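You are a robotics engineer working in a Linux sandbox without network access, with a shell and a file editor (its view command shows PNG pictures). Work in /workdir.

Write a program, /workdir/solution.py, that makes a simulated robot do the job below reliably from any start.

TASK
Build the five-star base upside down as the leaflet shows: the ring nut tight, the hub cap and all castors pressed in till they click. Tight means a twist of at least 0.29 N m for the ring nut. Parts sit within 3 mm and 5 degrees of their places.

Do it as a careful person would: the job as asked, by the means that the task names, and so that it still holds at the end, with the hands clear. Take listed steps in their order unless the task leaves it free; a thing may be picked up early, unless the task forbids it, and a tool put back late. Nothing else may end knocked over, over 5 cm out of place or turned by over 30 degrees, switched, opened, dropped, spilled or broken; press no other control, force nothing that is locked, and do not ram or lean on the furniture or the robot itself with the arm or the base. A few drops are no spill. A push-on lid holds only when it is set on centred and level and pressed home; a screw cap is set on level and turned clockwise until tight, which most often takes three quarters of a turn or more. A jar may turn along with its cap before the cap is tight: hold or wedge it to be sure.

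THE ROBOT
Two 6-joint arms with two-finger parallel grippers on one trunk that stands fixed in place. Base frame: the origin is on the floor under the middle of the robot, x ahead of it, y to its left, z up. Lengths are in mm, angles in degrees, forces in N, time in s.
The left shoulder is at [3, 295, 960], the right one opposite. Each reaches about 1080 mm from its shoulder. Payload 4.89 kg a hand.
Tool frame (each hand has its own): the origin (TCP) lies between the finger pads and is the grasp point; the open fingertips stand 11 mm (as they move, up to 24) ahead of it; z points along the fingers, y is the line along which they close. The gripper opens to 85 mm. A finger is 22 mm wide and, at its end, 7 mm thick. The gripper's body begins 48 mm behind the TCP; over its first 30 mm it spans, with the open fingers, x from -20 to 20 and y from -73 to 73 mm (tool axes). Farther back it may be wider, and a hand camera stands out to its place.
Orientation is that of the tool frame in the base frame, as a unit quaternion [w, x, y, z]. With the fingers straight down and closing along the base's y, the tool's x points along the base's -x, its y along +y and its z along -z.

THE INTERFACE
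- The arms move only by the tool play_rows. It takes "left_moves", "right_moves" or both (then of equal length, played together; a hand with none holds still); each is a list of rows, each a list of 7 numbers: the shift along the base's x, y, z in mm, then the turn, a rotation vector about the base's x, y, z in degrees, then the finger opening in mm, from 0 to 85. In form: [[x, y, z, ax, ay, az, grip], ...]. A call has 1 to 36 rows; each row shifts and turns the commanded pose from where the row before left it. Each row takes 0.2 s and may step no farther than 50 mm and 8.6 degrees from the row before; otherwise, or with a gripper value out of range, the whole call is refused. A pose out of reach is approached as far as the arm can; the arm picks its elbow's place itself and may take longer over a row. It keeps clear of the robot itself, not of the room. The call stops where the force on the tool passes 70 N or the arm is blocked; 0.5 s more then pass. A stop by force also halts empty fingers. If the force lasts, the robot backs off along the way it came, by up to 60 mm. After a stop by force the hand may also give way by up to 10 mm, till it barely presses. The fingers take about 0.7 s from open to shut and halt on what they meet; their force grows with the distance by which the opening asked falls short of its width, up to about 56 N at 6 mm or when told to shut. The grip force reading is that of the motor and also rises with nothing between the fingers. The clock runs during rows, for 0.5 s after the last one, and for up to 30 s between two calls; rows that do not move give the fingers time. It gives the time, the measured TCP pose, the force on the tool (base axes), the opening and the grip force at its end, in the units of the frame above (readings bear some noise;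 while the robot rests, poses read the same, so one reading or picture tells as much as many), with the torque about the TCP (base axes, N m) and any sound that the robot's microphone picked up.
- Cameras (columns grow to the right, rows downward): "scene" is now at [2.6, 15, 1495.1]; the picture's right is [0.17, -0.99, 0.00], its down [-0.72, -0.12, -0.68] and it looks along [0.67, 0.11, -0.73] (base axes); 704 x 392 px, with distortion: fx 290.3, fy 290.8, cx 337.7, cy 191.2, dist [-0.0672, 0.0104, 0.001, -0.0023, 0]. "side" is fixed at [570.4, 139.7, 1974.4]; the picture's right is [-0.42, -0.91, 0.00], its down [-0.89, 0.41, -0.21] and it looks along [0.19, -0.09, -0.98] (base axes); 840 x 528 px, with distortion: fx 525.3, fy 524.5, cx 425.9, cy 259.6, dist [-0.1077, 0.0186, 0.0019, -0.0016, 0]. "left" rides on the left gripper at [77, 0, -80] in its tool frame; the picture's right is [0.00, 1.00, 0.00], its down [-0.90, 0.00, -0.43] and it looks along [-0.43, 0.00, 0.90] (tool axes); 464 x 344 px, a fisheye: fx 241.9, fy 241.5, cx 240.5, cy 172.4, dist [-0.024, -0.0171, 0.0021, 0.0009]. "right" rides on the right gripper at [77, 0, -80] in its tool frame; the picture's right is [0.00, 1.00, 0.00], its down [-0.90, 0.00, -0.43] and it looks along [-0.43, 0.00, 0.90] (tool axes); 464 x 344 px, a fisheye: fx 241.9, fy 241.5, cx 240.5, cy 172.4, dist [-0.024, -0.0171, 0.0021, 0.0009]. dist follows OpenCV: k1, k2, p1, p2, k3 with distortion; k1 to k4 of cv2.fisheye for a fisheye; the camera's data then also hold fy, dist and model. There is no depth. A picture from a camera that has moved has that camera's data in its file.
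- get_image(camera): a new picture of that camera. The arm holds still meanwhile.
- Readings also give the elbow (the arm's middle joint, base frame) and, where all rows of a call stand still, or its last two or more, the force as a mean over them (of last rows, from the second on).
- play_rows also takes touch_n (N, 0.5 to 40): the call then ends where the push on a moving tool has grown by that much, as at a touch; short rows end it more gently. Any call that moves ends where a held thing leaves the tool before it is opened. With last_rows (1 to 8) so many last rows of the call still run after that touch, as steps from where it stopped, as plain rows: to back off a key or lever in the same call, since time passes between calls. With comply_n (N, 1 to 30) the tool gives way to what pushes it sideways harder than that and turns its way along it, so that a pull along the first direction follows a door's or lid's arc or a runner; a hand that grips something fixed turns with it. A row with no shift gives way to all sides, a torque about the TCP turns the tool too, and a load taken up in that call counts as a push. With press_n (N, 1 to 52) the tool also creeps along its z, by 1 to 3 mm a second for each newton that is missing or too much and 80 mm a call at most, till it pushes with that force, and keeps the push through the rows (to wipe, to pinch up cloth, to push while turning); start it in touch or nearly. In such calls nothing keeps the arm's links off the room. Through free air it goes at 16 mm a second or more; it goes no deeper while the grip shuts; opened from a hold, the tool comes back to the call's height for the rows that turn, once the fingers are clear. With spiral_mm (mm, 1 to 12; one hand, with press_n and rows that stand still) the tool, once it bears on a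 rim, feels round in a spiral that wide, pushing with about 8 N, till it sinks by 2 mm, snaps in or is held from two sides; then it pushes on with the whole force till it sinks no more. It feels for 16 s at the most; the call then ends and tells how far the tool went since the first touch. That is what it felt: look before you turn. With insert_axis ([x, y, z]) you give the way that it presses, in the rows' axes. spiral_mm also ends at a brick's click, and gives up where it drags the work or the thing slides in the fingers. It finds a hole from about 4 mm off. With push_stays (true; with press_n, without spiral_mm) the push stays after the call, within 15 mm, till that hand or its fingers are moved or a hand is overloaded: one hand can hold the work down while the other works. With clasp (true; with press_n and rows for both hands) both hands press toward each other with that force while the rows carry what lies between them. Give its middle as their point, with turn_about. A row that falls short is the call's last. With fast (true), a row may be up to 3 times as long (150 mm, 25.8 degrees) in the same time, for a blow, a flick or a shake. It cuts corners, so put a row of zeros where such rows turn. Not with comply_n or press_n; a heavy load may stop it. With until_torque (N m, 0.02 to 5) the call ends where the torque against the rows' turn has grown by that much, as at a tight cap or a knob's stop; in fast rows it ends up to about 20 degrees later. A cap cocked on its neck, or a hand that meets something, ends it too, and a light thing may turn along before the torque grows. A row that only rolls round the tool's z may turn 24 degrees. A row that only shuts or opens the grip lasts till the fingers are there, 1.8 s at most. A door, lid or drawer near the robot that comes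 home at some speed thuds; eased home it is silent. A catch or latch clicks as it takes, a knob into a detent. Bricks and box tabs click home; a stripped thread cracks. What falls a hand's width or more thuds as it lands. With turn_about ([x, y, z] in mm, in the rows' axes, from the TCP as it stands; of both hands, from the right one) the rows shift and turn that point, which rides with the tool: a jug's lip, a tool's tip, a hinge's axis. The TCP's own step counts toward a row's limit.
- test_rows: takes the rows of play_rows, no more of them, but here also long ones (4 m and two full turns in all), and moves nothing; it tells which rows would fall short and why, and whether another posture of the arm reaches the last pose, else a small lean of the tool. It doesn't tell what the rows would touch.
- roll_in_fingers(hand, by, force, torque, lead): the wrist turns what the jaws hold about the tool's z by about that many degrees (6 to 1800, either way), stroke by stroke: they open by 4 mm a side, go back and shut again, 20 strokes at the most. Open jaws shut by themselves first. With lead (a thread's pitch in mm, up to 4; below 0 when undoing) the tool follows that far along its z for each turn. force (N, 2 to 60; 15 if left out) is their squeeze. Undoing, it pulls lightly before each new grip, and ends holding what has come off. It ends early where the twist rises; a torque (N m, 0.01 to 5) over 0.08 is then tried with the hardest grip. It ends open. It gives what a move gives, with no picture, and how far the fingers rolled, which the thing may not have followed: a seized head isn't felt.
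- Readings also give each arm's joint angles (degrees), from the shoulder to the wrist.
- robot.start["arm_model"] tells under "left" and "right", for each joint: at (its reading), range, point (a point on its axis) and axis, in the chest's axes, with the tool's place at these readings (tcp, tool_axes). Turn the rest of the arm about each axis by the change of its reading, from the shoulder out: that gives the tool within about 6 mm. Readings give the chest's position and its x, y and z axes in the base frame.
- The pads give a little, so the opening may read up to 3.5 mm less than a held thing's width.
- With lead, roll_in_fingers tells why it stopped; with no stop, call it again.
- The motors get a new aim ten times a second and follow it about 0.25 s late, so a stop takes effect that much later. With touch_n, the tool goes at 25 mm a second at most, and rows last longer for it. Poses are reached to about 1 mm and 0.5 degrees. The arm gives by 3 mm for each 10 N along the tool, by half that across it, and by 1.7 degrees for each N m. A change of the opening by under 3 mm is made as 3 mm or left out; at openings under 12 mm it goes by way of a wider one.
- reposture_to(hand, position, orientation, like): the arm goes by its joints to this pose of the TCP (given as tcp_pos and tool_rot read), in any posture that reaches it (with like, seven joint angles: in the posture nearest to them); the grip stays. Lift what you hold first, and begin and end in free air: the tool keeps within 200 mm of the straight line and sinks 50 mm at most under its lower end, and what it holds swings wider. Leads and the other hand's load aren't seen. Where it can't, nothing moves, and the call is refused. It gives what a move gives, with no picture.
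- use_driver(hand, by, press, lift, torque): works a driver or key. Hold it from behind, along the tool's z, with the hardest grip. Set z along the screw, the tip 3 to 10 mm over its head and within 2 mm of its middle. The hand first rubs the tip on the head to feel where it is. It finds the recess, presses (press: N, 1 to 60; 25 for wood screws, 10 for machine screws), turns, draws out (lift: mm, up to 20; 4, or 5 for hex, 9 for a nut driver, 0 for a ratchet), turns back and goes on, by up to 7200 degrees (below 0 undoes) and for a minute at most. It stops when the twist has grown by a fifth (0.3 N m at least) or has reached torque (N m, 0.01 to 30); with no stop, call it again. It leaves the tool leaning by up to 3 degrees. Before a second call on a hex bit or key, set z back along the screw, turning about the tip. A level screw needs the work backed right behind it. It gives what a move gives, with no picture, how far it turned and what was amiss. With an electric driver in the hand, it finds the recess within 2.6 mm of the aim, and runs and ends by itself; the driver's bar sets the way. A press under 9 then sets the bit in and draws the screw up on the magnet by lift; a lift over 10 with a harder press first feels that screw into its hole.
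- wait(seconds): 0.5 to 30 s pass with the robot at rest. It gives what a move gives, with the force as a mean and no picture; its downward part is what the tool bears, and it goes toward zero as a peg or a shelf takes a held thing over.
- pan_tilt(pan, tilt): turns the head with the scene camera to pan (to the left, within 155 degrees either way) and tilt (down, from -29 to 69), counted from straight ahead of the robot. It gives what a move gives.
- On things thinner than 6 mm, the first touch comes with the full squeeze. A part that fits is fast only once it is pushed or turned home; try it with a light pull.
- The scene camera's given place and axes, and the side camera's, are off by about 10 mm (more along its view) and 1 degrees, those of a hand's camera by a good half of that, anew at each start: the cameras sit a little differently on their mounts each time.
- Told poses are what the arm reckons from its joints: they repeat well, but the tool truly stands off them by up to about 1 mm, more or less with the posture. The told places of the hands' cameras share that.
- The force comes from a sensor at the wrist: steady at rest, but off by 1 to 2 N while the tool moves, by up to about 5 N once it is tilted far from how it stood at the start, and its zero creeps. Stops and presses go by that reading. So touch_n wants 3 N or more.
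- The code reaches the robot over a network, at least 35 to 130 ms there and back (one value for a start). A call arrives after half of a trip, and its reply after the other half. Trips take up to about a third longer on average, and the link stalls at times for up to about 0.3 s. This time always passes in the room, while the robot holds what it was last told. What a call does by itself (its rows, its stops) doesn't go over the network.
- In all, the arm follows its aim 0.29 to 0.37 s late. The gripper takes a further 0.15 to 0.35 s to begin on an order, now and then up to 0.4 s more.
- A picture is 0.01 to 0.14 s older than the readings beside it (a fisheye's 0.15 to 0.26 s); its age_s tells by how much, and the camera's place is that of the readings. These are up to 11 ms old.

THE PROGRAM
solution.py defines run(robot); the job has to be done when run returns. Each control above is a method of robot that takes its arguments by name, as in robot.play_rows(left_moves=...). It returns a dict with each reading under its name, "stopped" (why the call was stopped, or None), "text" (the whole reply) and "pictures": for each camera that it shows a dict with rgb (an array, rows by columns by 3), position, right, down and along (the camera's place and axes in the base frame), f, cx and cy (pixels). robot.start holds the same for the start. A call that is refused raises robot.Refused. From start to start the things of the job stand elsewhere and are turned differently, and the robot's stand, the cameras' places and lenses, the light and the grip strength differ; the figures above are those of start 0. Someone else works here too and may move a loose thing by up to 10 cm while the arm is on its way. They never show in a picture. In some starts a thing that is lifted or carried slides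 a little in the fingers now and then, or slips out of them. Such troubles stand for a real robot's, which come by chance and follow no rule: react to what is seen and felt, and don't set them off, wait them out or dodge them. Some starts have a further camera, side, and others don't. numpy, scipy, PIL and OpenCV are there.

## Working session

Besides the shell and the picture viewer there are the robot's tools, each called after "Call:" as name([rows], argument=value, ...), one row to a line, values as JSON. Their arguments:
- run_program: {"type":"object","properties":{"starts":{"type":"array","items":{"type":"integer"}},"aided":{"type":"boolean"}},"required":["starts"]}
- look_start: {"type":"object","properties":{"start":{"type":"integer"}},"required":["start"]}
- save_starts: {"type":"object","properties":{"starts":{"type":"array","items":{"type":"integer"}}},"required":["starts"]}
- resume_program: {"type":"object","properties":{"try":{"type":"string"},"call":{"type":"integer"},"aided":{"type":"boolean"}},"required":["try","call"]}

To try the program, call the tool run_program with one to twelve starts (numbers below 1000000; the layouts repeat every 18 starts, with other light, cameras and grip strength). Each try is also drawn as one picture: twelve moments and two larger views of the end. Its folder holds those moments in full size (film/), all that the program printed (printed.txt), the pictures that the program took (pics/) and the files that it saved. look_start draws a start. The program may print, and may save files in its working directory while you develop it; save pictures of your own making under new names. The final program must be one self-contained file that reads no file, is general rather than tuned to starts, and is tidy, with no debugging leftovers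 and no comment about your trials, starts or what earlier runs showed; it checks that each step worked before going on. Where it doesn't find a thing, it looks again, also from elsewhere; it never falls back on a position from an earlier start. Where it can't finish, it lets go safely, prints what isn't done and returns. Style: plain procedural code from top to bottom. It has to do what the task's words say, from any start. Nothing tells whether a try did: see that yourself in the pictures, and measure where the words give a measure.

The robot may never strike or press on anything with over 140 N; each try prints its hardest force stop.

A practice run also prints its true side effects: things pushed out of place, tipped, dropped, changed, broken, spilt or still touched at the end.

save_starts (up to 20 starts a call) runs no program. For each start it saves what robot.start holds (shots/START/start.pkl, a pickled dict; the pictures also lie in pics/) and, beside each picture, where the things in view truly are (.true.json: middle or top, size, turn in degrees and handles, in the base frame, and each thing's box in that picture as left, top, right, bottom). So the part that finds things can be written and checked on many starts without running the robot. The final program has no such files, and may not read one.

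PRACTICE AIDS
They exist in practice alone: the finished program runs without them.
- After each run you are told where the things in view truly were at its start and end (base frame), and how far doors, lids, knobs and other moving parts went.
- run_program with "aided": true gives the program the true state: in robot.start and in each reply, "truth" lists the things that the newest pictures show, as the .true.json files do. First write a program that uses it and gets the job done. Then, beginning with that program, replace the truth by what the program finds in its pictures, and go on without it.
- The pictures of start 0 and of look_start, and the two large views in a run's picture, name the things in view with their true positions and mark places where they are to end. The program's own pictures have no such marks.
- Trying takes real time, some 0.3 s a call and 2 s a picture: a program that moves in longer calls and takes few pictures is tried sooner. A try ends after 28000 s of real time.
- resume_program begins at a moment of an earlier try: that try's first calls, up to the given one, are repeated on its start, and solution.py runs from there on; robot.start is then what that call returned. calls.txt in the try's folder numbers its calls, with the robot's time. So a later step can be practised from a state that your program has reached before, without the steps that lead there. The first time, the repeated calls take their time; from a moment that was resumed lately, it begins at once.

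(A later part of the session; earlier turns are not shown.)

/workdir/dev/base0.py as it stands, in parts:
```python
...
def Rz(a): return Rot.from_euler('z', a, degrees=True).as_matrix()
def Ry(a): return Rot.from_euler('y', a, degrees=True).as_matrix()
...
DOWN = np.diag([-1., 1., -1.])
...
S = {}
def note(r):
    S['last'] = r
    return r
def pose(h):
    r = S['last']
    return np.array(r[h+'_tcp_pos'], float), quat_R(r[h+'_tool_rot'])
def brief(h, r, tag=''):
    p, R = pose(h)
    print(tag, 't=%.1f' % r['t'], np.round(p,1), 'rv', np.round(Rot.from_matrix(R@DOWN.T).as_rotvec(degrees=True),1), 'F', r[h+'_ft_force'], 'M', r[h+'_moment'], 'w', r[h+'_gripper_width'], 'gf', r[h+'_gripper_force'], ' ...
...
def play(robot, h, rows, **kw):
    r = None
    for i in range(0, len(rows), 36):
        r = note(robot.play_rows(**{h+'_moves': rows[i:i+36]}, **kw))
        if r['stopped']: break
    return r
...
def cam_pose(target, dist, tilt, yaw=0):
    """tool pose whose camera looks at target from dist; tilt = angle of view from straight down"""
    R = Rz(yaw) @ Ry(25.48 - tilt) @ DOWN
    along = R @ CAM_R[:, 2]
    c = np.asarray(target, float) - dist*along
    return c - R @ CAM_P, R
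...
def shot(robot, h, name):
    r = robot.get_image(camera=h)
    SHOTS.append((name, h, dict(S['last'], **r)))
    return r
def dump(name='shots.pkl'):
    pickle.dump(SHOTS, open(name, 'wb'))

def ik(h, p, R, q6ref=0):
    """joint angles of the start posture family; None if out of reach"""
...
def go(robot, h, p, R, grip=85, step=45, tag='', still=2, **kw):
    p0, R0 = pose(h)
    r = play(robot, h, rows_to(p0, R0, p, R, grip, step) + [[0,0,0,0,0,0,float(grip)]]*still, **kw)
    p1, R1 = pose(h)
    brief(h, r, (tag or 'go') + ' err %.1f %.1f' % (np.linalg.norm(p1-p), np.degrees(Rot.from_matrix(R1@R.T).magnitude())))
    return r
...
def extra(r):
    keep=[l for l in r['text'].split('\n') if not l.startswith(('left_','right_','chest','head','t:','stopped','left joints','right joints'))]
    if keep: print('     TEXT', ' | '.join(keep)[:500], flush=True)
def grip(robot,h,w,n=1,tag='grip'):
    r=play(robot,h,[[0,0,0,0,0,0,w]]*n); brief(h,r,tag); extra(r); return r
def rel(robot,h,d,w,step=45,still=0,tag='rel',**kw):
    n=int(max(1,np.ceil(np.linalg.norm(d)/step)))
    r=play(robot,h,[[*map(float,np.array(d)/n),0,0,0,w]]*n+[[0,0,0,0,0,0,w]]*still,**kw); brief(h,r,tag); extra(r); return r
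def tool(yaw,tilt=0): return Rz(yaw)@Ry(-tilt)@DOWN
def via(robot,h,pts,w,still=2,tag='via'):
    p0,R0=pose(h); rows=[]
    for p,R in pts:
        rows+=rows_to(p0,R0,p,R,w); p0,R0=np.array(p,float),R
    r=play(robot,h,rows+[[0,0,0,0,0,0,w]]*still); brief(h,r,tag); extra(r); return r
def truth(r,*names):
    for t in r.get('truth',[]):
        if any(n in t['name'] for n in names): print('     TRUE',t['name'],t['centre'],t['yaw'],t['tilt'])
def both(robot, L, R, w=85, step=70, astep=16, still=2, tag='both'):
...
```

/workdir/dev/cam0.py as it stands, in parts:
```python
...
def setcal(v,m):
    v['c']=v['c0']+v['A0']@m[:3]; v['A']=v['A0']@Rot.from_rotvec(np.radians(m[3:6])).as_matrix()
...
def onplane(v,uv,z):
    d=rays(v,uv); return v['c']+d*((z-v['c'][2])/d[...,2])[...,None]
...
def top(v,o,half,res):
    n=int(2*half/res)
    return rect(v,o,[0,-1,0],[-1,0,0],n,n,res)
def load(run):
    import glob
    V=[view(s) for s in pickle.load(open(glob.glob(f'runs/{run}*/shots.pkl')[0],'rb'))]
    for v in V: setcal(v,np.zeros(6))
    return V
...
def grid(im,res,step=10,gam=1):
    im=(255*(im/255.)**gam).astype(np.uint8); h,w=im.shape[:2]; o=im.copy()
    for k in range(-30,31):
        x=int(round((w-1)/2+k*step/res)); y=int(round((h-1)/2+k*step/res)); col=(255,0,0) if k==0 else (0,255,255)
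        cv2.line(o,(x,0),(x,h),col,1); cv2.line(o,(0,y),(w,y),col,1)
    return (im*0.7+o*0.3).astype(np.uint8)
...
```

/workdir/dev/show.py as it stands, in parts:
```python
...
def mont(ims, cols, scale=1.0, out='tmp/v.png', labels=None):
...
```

View /workdir/tmp/v.png

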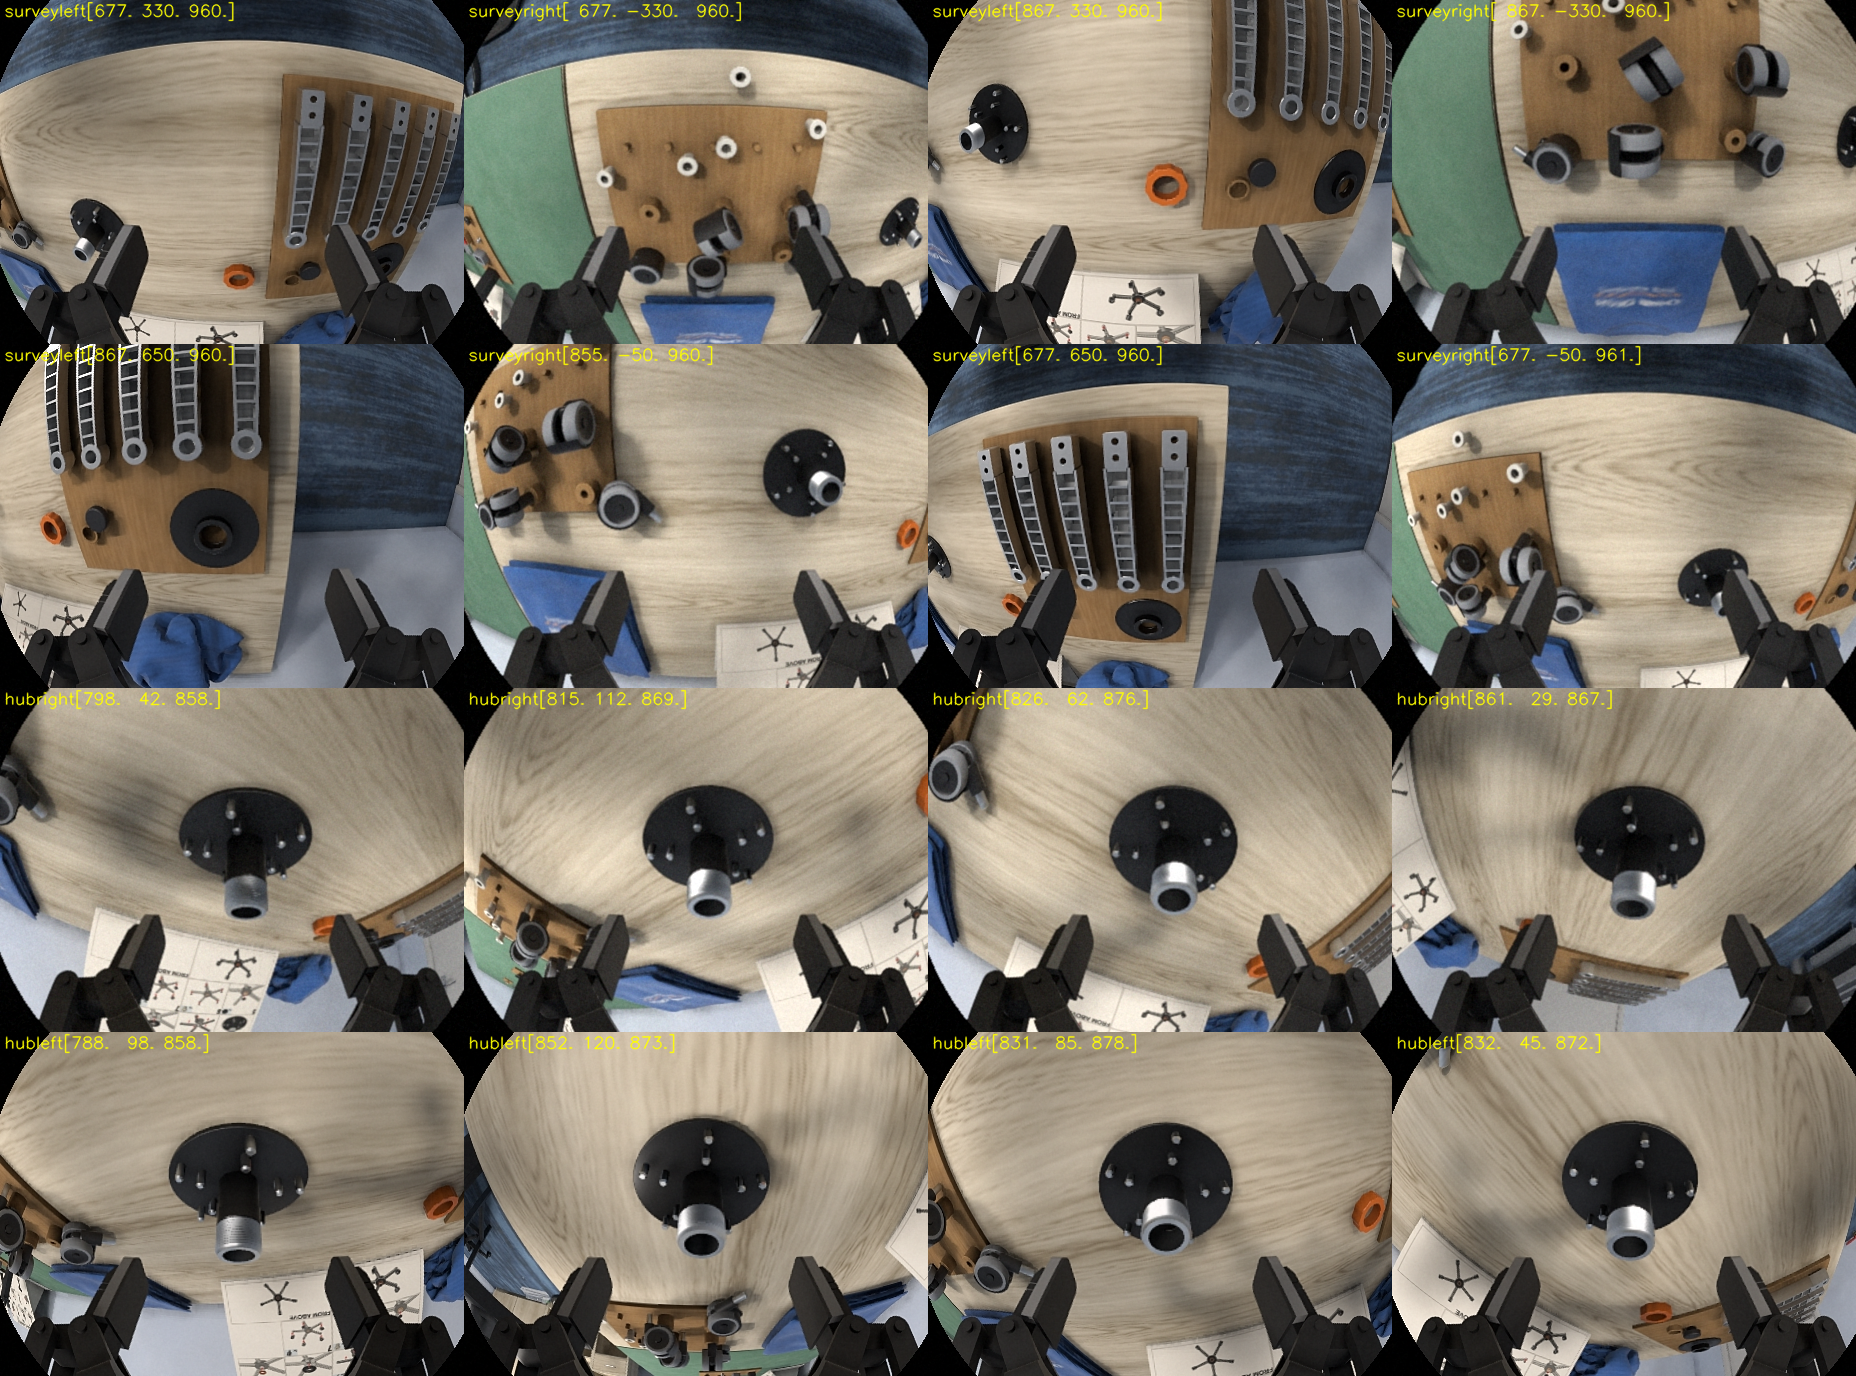

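```bash
cd /workdir; cat > tmp/c8.py <<'E'
import sys; sys.path.insert(0,'dev')
from cam0 import *
V=load('005'); cal=pickle.load(open('tmp/cal005.pkl','rb'))
for v in V: setcal(v,cal[v['hand']])
print([v['name'] for v in V])
for t in pickle.load(open('runs/007_start0/shots.pkl','rb'))[0][2]['truth']: print(t)
ims=[]
for nm,z in (('L1',758),('L2',771)):
    W=[v for v in V if v['name']==nm]
    for v in W[:3]:
        o=onplane(v,[240,172],z); print(nm,o)
        ims.append(grid(top(v,o,60,0.3)[0],0.3))
mont(ims,3)
E
python3 tmp/c8.py; tail -30 runs/006_start0/printed.txt | cut -c1-250; tail -5 runs/006_start0/calls.txt | cut -c1-200
```

```text
['hub', 'hub', 'hub', 'hub', 'hub', 'hub', 'hub', 'hub', 'hub', 'hub', 'hub', 'hub', 'L0', 'L0', 'L0', 'L0', 'L1', 'L1', 'L1', 'L1', 'L2', 'L2', 'L2', 'L3', 'L3', 'L3', 'L3', 'L3', 'L4', 'L4', 'L4', 'L5', 'L5', 'L5', 'R0', 'R0', 'R0', 'R0', 'R0', 'R0', 'R1', 'R1', 'R1', 'R1', 'R2', 'R2', 'R2', 'R2', 'R2', 'R3', 'R3', 'R3']
{'name': 'star base hub', 'centre': [852.0, 80.0, 777.0], 'size': [124.0, 124.0, 74.0], 'yaw': -78.0, 'tilt': 0, 'foot_top_z': [740.0, 814.0]}
{'name': 'star base leg', 'centre': [739.0, 659.0, 764.0], 'size': [220.0, 32.0, 30.0], 'yaw': 0.0, 'tilt': 0, 'foot_top_z': [749.0, 779.0]}
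{'name': 'castor bush', 'centre': [663.0, -198.0, 762.0], 'size': [24.0, 24.0, 27.0], 'yaw': 6.0, 'tilt': 0, 'foot_top_z': [749.0, 776.0]}
{'name': 'star base leg', 'centre': [739.0, 597.0, 764.0], 'size': [220.0, 32.0, 30.0], 'yaw': 0.0, 'tilt': 0, 'foot_top_z': [749.0, 779.0]}
{'name': 'castor bush', 'centre': [690.0, -310.0, 762.0], 'size': [24.0, 24.0, 27.0], 'yaw': -124.0, 'tilt': 0, 'foot_top_z': [749.0, 776.0]}
{'name': 'star base leg', 'centre': [739.0, 535.0, 764.0], 'size': [220.0, 32.0, 30.0], 'yaw': 0.0, 'tilt': 0, 'foot_top_z': [749.0, 779.0]}
{'name': 'castor bush', 'centre': [608.0, -295.0, 753.0], 'size': [24.0, 24.0, 27.0], 'yaw': 108.0, 'tilt': 0, 'foot_top_z': [740.0, 767.0]}
{'name': 'star base leg', 'centre': [739.0, 473.0, 764.0], 'size': [220.0, 32.0, 30.0], 'yaw': 0.0, 'tilt': 0, 'foot_top_z': [749.0, 779.0]}
{'name': 'castor bush', 'centre': [730.0, -465.0, 762.0], 'size': [24.0, 24.0, 27.0], 'yaw': 151.0, 'tilt': 0, 'foot_top_z': [749.0, 776.0]}
{'name': 'star base leg', 'centre': [739.0, 411.0, 764.0], 'size': [220.0, 32.0, 30.0], 'yaw': 0.0, 'tilt': 0, 'foot_top_z': [749.0, 779.0]}
{'name': 'castor bush', 'centre': [713.0, -355.0, 762.0], 'size': [24.0, 24.0, 27.0], 'yaw': -17.0, 'tilt': 0, 'foot_top_z': [749.0, 776.0]}
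{'name': 'clamp plate', 'centre': [950.0, 617.0, 758.0], 'size': [120.0, 120.0, 18.0], 'yaw': -90.0, 'tilt': 0, 'foot_top_z': [749.0, 767.0]}
{'name': 'soft tread castor', 'centre': [776.0, -201.0, 789.0], 'size': [54.0, 43.0, 82.0], 'yaw': 4.0, 'tilt': 5, 'foot_top_z': [745.0, 832.0]}
{'name': 'soft tread castor', 'centre': [793.0, -313.0, 789.0], 'size': [54.0, 43.0, 82.0], 'yaw': -146.0, 'tilt': 6, 'foot_top_z': [744.0, 833.0]}
{'name': 'soft tread castor', 'centre': [887.0, -443.0, 771.0], 'size': [54.0, 43.0, 82.0], 'yaw': 143.0, 'tilt': 90, 'foot_top_z': [749.0, 792.0]}
{'name': 'soft tread castor', 'centre': [895.0, -152.0, 765.0], 'size': [54.0, 43.0, 82.0], 'yaw': -50.0, 'tilt': 78, 'foot_top_z': [729.0, 800.0]}
L1 [939.15109074 332.9686447  758.        ]
L1 [934.28474001 332.73125392 758.        ]
L1 [919.50591959 322.1119086  758.        ]
L2 [915.56934307 454.32850634 771.        ]
L2 [905.33556906 435.25569495 771.        ]
L2 [915.75328817 415.67221439 771.        ]
rel t=113.5 [697.3  39.6 834.3] rv [  -4.    -2.2 -131.7] F [-1.2, 0.1, 0.0] M [-0.01, -0.16, 0.02] w 48.1 gf 0.0 stop None
     TEXT left joints allow a turn about the tool's z of: [60.0, -280.0]
     TRUE star base hub [760.0, 109.0, 777.0] -78.0 0
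     TRUE star base leg [739.0, 659.0, 764.0] 0.0 0
     TRUE star base leg [670.0, 9.0, 755.0] -132.0 0
     TRUE star base leg [891.0, 137.0, 755.0] 12.0 0
     TRUE star base leg [826.0, -7.0, 755.0] -61.0 0
     TRUE star base leg [776.0, 242.0, 755.0] 83.0 0
via t=119.0 [699.2 658.5 781.6] rv [ 0.  -0.2  0. ] F [-1.1, 1.1, -0.1] M [-0.17, -0.15, 0.03] w 48.1 gf 0.0 stop None
     TEXT left joints allow a turn about the tool's z of: [140.0, -200.0]
grip t=120.5 [699.1 658.6 781.6] rv [ 0.  -0.2  0. ] F [-1.8, 0.7, 0.2] M [-0.15, -0.21, 0.02] w 29.3 gf 55.9 stop None
     TEXT left joints allow a turn about the tool's z of: [140.0, -200.0]
leg lifted t=122.1 [699.3 658.5 851.7] rv [0. 0. 0.] F [-0.9, 0.0, -1.9] M [-0.01, -0.05, 0.03] w 29.3 gf 55.8 stop None
     TEXT left joints allow a turn about the tool's z of: [140.0, -200.0]
via t=127.8 [671.9 147.9 800.1] rv [  0.   -0.5 157.2] F [-1.1, 0.2, -1.5] M [-0.05, -0.21, 0.02] w 29.3 gf 56.0 stop None
     TEXT left joints allow a turn about the tool's z of: [340.0, 0.0]
leg 4 down t=129.9 [672.5 147.5 786.8] rv [ -0.5   0.  157.2] F [1.2, -0.8, -1.4] M [-0.07, -0.23, 0.0] w 29.3 gf 55.5 stop stopped in row 8 (left hand): the force on the tool changed by as much as was asked; the commanded pose now lies on the row's 
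     TEXT left joints allow a turn about the tool's z of: [340.0, 0.0] | stopped in row 8 (left hand): the force on the tool changed by as much as was asked; the commanded pose now lies on the row's line, as far along as the tool got
spiral t=148.9 [671.8 147.4 772.3] rv [ -0.3  -0.2 157.4] F [-3.3, -0.2, 6.0] M [-0.23, -0.37, -0.02] w 29.3 gf 55.8 stop None
     TEXT left joints allow a turn about the tool's z of: [340.0, 0.0] | the left tool went since the first touch: [-0.3, 0.1, -0.4]
grip t=150.6 [671.9 147.5 772.2] rv [ -0.5   0.  157.4] F [-1.3, 0.7, 0.0] M [-0.12, -0.18, 0.02] w 48.1 gf 0.0 stop None
     TEXT left joints allow a turn about the tool's z of: [340.0, 0.0]
rel t=152.0 [670.9 148.7 829.1] rv [  0.5  -0.5 157.4] F [-0.8, 0.3, -0.4] M [-0.04, -0.12, 0.0] w 48.1 gf 0.1 stop None
     TEXT left joints allow a turn about the tool's z of: [340.0, 0.0]
     TRUE star base hub [759.0, 110.0, 777.0] -77.0 0
     TRUE star base leg [635.0, 162.0, 755.0] 157.0 0
     TRUE star base leg [670.0, 9.0, 755.0] -132.0 0
     TRUE star base leg [890.0, 138.0, 755.0] 12.0 0
     TRUE star base leg [826.0, -6.0, 755.0] -60.0 0
     TRUE star base leg [772.0, 243.0, 755.0] 84.0 0
52 129.9 s play_rows
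53 148.9 s play_rows
54 150.6 s play_rows
55 152.0 s play_rows
56 152.1 s get_image
```

View /workdir/tmp/v.png

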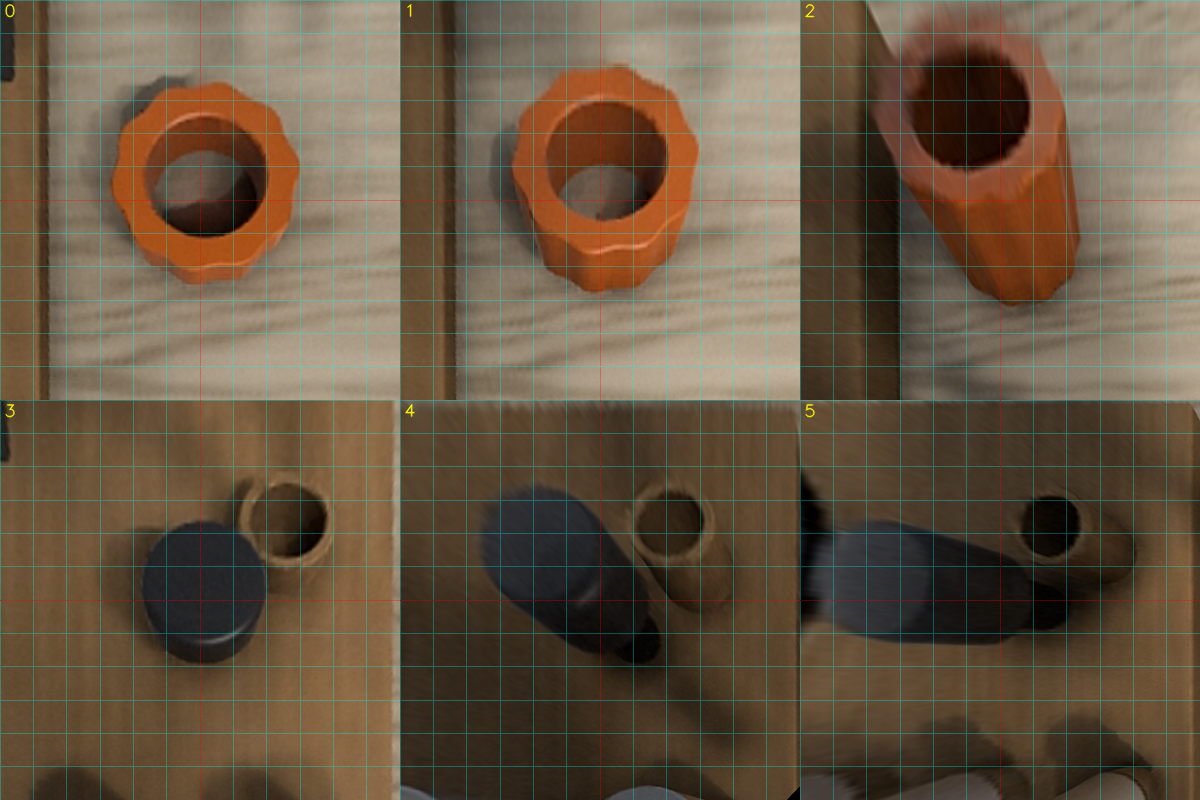

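```bash
cd /workdir; cat > tmp/c8.py <<'E'
import sys; sys.path.insert(0,'dev')
from cam0 import *
V=load('005'); cal=pickle.load(open('tmp/cal005.pkl','rb'))
for v in V: setcal(v,cal[v['hand']])
ims=[]
for nm,o in (('R1',[887,-443,792]),('R2',[793,-313,806])):
    W=[v for v in V if v['name']==nm]
    for v in W[:4]:
        print(nm,v['c'].round())
        ims.append(grid(top(v,o,70,0.33)[0],0.33,gam=0.7))
mont(ims,4)
for p in ([950,617,775],[946,331,762],[922,453,783]): print(ik('left',p,DOWN)['d'])
print(ik('right',[887,-443,775],DOWN)['d'],ik('right',[874,-89,795],DOWN)['d'])
E
python3 tmp/c8.py
```

```text
R1 [ 857. -500.  909.]
R1 [ 825. -558.  866.]
R1 [ 917. -584.  841.]
R1 [ 758. -492.  853.]
R2 [ 712. -204.  930.]
R2 [ 774. -136.  930.]
R2 [772. -47. 835.]
R2 [666. -93. 834.]
803.6629812253151
781.5582265842079
754.9635492913201
718.6597613095495 772.2956085194239
```

View /workdir/tmp/v.png

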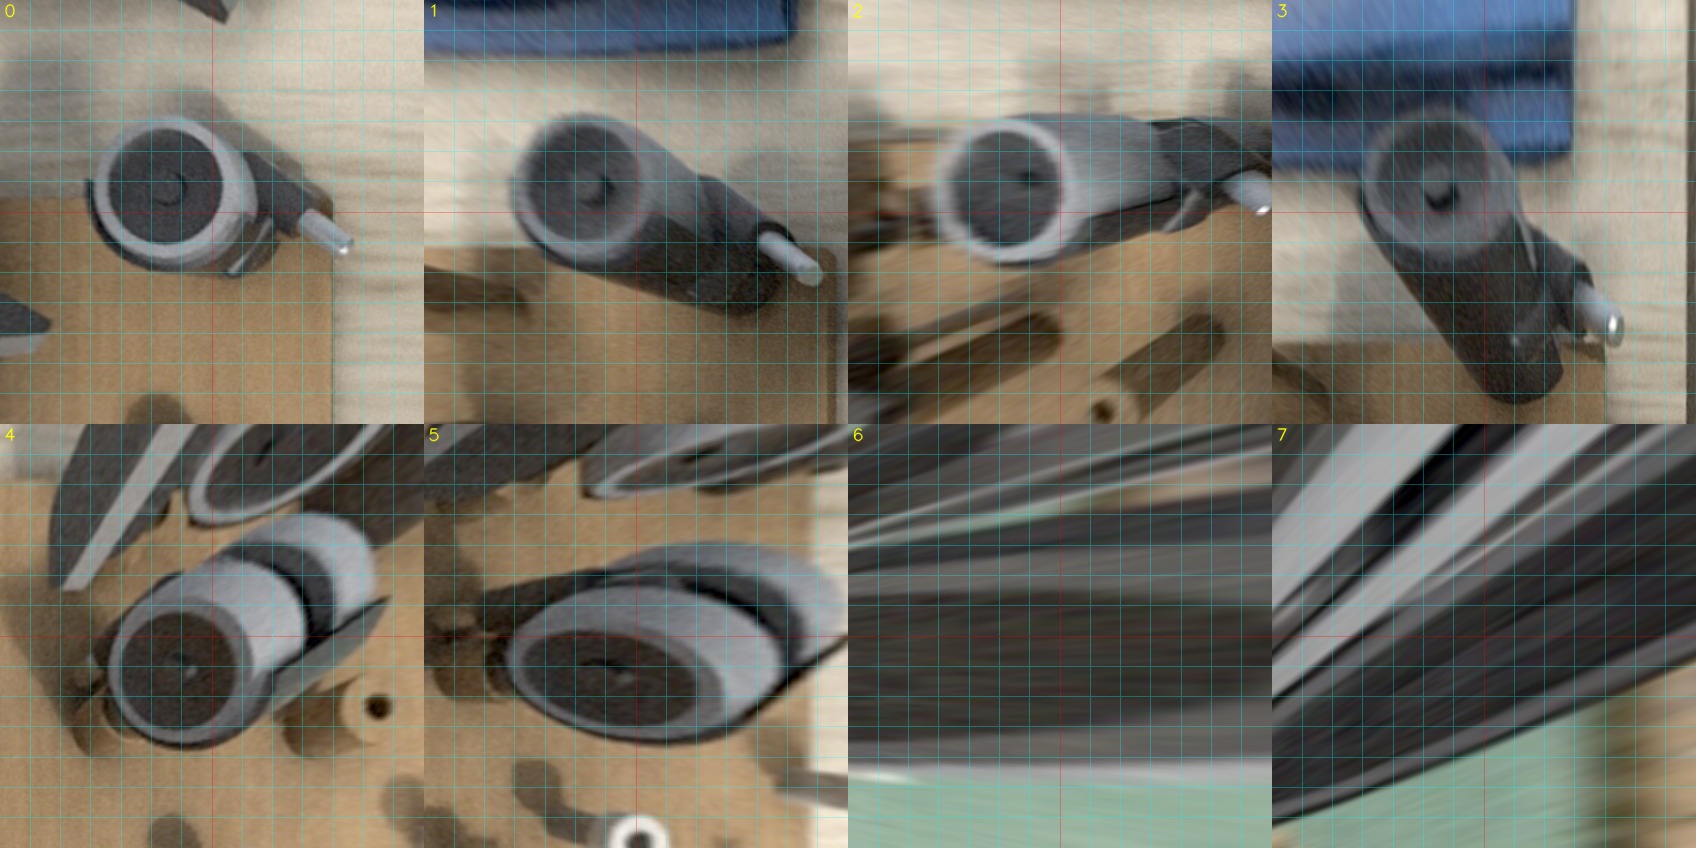

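```bash
cd /workdir; cat > dev/e5.py <<'E'
def run(robot):
    import traceback
    so=sys.stdout; sys.stdout=open('log.txt','w')
    try: main(robot)
    except Exception: traceback.print_exc(file=sys.stdout)
    dump(); sys.stdout.close(); sys.stdout=so
def still(robot,h,n,w,tag,**kw):
    r=play(robot,h,[[0,0,0,0,0,0,w]]*n,**kw); brief(h,r,tag); extra(r); return r
def main(robot):
    note(robot.wait(seconds=0.5)); h='left'; A=np.array; H=A([759.3,109.7,0])
    rel(robot,h,[0,0,60],75)
    both(robot,([720,300,890],tool(80)),([650,-300,930],DOWN),w=75,still=0)
    via(robot,h,[([950,617,850],DOWN),([950,617,775.5],DOWN)],75)
    grip(robot,h,0); p0,_=pose(h); off=p0-A([950,617,749])
    rel(robot,h,[0,0,90],0,still=3,tag='plate lifted'); r=shot(robot,h,'plate held'); truth(r,'plate')
    via(robot,h,[(H+off+[0,0,850],DOWN),(H+off+[0,0,822],DOWN)],0); r=shot(robot,h,'plate hover'); truth(r,'plate','hub')
    rel(robot,h,[0,0,-56],0,step=4,touch_n=5,tag='plate down')
    if pose(h)[0][2]>off[2]+774: still(robot,h,3,0,'spiral',press_n=10,spiral_mm=4)
    if pose(h)[0][2]>off[2]+774: rel(robot,h,[0,0,-50],0,step=4,touch_n=8,tag='plate down 2')
    grip(robot,h,75); rel(robot,h,[0,0,70],75,still=1); r=shot(robot,h,'plate on'); truth(r,'plate','hub')
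    # nut
    via(robot,h,[([946.3,331,850],DOWN),([946.3,331,762.5],DOWN)],78)
    grip(robot,h,0); p0,_=pose(h); off=p0-A([946.3,331,740]); off[1]=0
    rel(robot,h,[0,0,100],0,still=3,tag='nut lifted'); shot(robot,h,'nut held')
    via(robot,h,[(H+off+[0,0,850],tool(0)),(H+off+[0,0,822],tool(0))],0); shot(robot,h,'nut hover')
    rel(robot,h,[0,0,-36],0,step=3,touch_n=5,tag='nut down'); shot(robot,h,'nut touch')
    for k in range(2):
        r=play(robot,h,[[0,0,0,0,0,-24,0]]*3,press_n=6,until_torque=0.4); brief(h,r,'turn'); extra(r)
    for k in range(3):
        r=note(robot.roll_in_fingers(hand=h,by=720,force=20,torque=0.42,lead=3)); brief(h,r,'roll'); extra(r)
        r=shot(robot,h,'nut rolled'); truth(r,'hub')
        if 'twist' in S['last']['text'] or 'torque' in S['last']['text']: break
    rel(robot,h,[0,0,70],80,still=1); shot(robot,h,'nut on')
    # cap
    R=tool(-56)
    via(robot,h,[([922,453,870],R),([922,453,783.3],R)],55)
    grip(robot,h,0); p0,_=pose(h); off=A([0,0,p0[2]-759])
    rel(robot,h,[0,0,90],0,still=3,tag='cap lifted'); shot(robot,h,'cap held')
    via(robot,h,[(H+off+[0,0,850],R),(H+off+[0,0,834],R)],0); shot(robot,h,'cap hover')
    rel(robot,h,[0,0,-24],0,step=3,touch_n=5,tag='cap down')
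    for f in (12,25,40,50): r=still(robot,h,5,0,'cap press %d'%f,press_n=f)
    grip(robot,h,60); rel(robot,h,[0,0,70],60,still=1); shot(robot,h,'cap on')
    both(robot,([700,400,930],DOWN),None,still=0)
    # bush
    h='right'; T=H+230*A([np.cos(np.radians(-132)),np.sin(np.radians(-132)),0])
    p,R=cam_pose([T[0],T[1],770],150,15); go(robot,h,p,R,45); shot(robot,h,'socket')
    via(robot,h,[([608,-295,850],DOWN),([608,-295,785],DOWN)],45)
    grip(robot,h,0); p0,_=pose(h); off=A([p0[0]-608,0,p0[2]-760])
    rel(robot,h,[0,0,60],0,still=3,tag='bush lifted'); shot(robot,h,'bush held')
    via(robot,h,[(T+off+[0,0,820],DOWN),(T+off+[0,0,798],DOWN)],0); r=shot(robot,h,'bush hover'); truth(r,'bush')
    rel(robot,h,[0,0,-30],0,step=3,touch_n=5,tag='bush down')
    if pose(h)[0][2]>off[2]+786: still(robot,h,3,0,'spiral',press_n=10,spiral_mm=4)
    for f in (12,25): r=still(robot,h,5,0,'bush press %d'%f,press_n=f)
    T[:2]=pose(h)[0][:2]-off[:2]
    grip(robot,h,45); rel(robot,h,[0,0,70],45,still=1); r=shot(robot,h,'bush on'); truth(r,'bush')
    # castor
    C=A([896.3,-429.8,770.7]); R=tool(-127); s=Rz(-127)@A([1.,0,0]); l=Rz(-37)@A([1.,0,0])
    via(robot,h,[([750,-300,900],tool(-60)),(C+[0,0,110],R),(C+[0,0,5],R)],75)
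    grip(robot,h,0); p0,R0=pose(h); tipT=R0.T@(C+20*l+57*s-p0); print('stem tip in tool',tipT)
    rel(robot,h,[0,0,130],0,still=3,tag='castor lifted'); r=shot(robot,h,'castor held'); truth(r,'castor')
    R=Rz(35)@Ry(-90)@DOWN
    print(R.round(2))
    pts=[([750,-300,920],tool(-50)),([620,-150,920],tool(35)),(T+[0,0,850]-R@tipT,R),(T+[0,0,787]-R@tipT,R)]
    via(robot,h,pts,0); r=shot(robot,h,'castor hover'); truth(r,'castor')
    p,Rl=cam_pose([T[0],T[1],790],220,55,-80); both(robot,(p,Rl),None); shot(robot,'left','castor hover')
    rel(robot,h,[0,0,-36],0,step=3,touch_n=5,tag='castor down'); shot(robot,'left','castor down')
    if (pose(h)[0]+R@tipT)[2]>773: still(robot,h,3,0,'spiral',press_n=10,spiral_mm=4,insert_axis=[0,0,-1])
    for f in (12,25,40,50): r=still(robot,h,5,0,'castor press %d'%f,press_n=f,insert_axis=[0,0,-1]); shot(robot,'left','castor press')
    shot(robot,h,'castor in')
    grip(robot,h,75); rel(robot,h,-60*R[:,2]+[0,0,40],75,still=1); r=shot(robot,h,'castor on'); truth(r,'castor','hub'); shot(robot,'left','castor on')
E
cat dev/base0.py dev/e5.py > solution.py; python3 -c "import solution"
```

```text
(no output)
```

Call:
resume_program(try="006_start0", call=56, aided=true)

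```text
start 0: the program ran to its end; ended at 376 s after 84 calls; force stops 0; side effects: star castor2 is still touched; picture: runs/008_start0/film.png
truly, at the start (base frame, mm): star base hub middle [852.0, 80.0, 777.0], turned -78.0 degrees; star base leg middle [739.0, 659.0, 764.0], turned 0.0 degrees; castor bush middle [663.0, -198.0, 762.0], turned 6.0 degrees; star base leg middle [739.0, 597.0, 764.0], turned 0.0 degrees; castor bush middle [690.0, -310.0, 762.0], turned -124.0 degrees; star base leg middle [739.0, 535.0, 764.0], turned 0.0 degrees; castor bush middle [608.0, -295.0, 753.0], turned 108.0 degrees; star base leg middle [739.0, 473.0, 764.0], turned 0.0 degrees; castor bush middle [730.0, -465.0, 762.0], turned 151.0 degrees; star base leg middle [739.0, 411.0, 764.0], turned 0.0 degrees; castor bush middle [713.0, -355.0, 762.0], turned -17.0 degrees; clamp plate middle [950.0, 617.0, 758.0], turned -90.0 degrees; soft tread castor middle [776.0, -201.0, 789.0], turned 4.0 degrees; soft tread castor middle [793.0, -313.0, 789.0], turned -146.0 degrees; soft tread castor middle [887.0, -443.0, 771.0], turned 143.0 degrees; soft tread castor middle [895.0, -152.0, 765.0], turned -50.0 degrees
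truly, at the end (base frame, mm): star base hub middle [759.0, 110.0, 777.0], turned -88.0 degrees; star base leg middle [647.0, 184.0, 755.0], turned 147.0 degrees; castor bush middle [663.0, -198.0, 762.0], turned 6.0 degrees; star base leg middle [653.0, 28.0, 755.0], turned -142.0 degrees; castor bush middle [690.0, -310.0, 762.0], turned -124.0 degrees; star base leg middle [893.0, 114.0, 755.0], turned 1.0 degrees; castor bush middle [602.0, -52.0, 753.0], turned 112.0 degrees; star base leg middle [804.0, -16.0, 755.0], turned -70.0 degrees; castor bush middle [730.0, -465.0, 762.0], turned 151.0 degrees; star base leg middle [796.0, 239.0, 755.0], turned 73.0 degrees; castor bush middle [713.0, -355.0, 762.0], turned -17.0 degrees; clamp plate middle [758.0, 111.0, 779.0], turned -101.0 degrees; soft tread castor middle [776.0, -201.0, 789.0], turned 4.0 degrees; soft tread castor middle [793.0, -313.0, 789.0], turned -146.0 degrees; soft tread castor middle [630.0, -90.0, 779.0], turned -56.0 degrees; soft tread castor middle [895.0, -152.0, 765.0], turned -50.0 degrees
```

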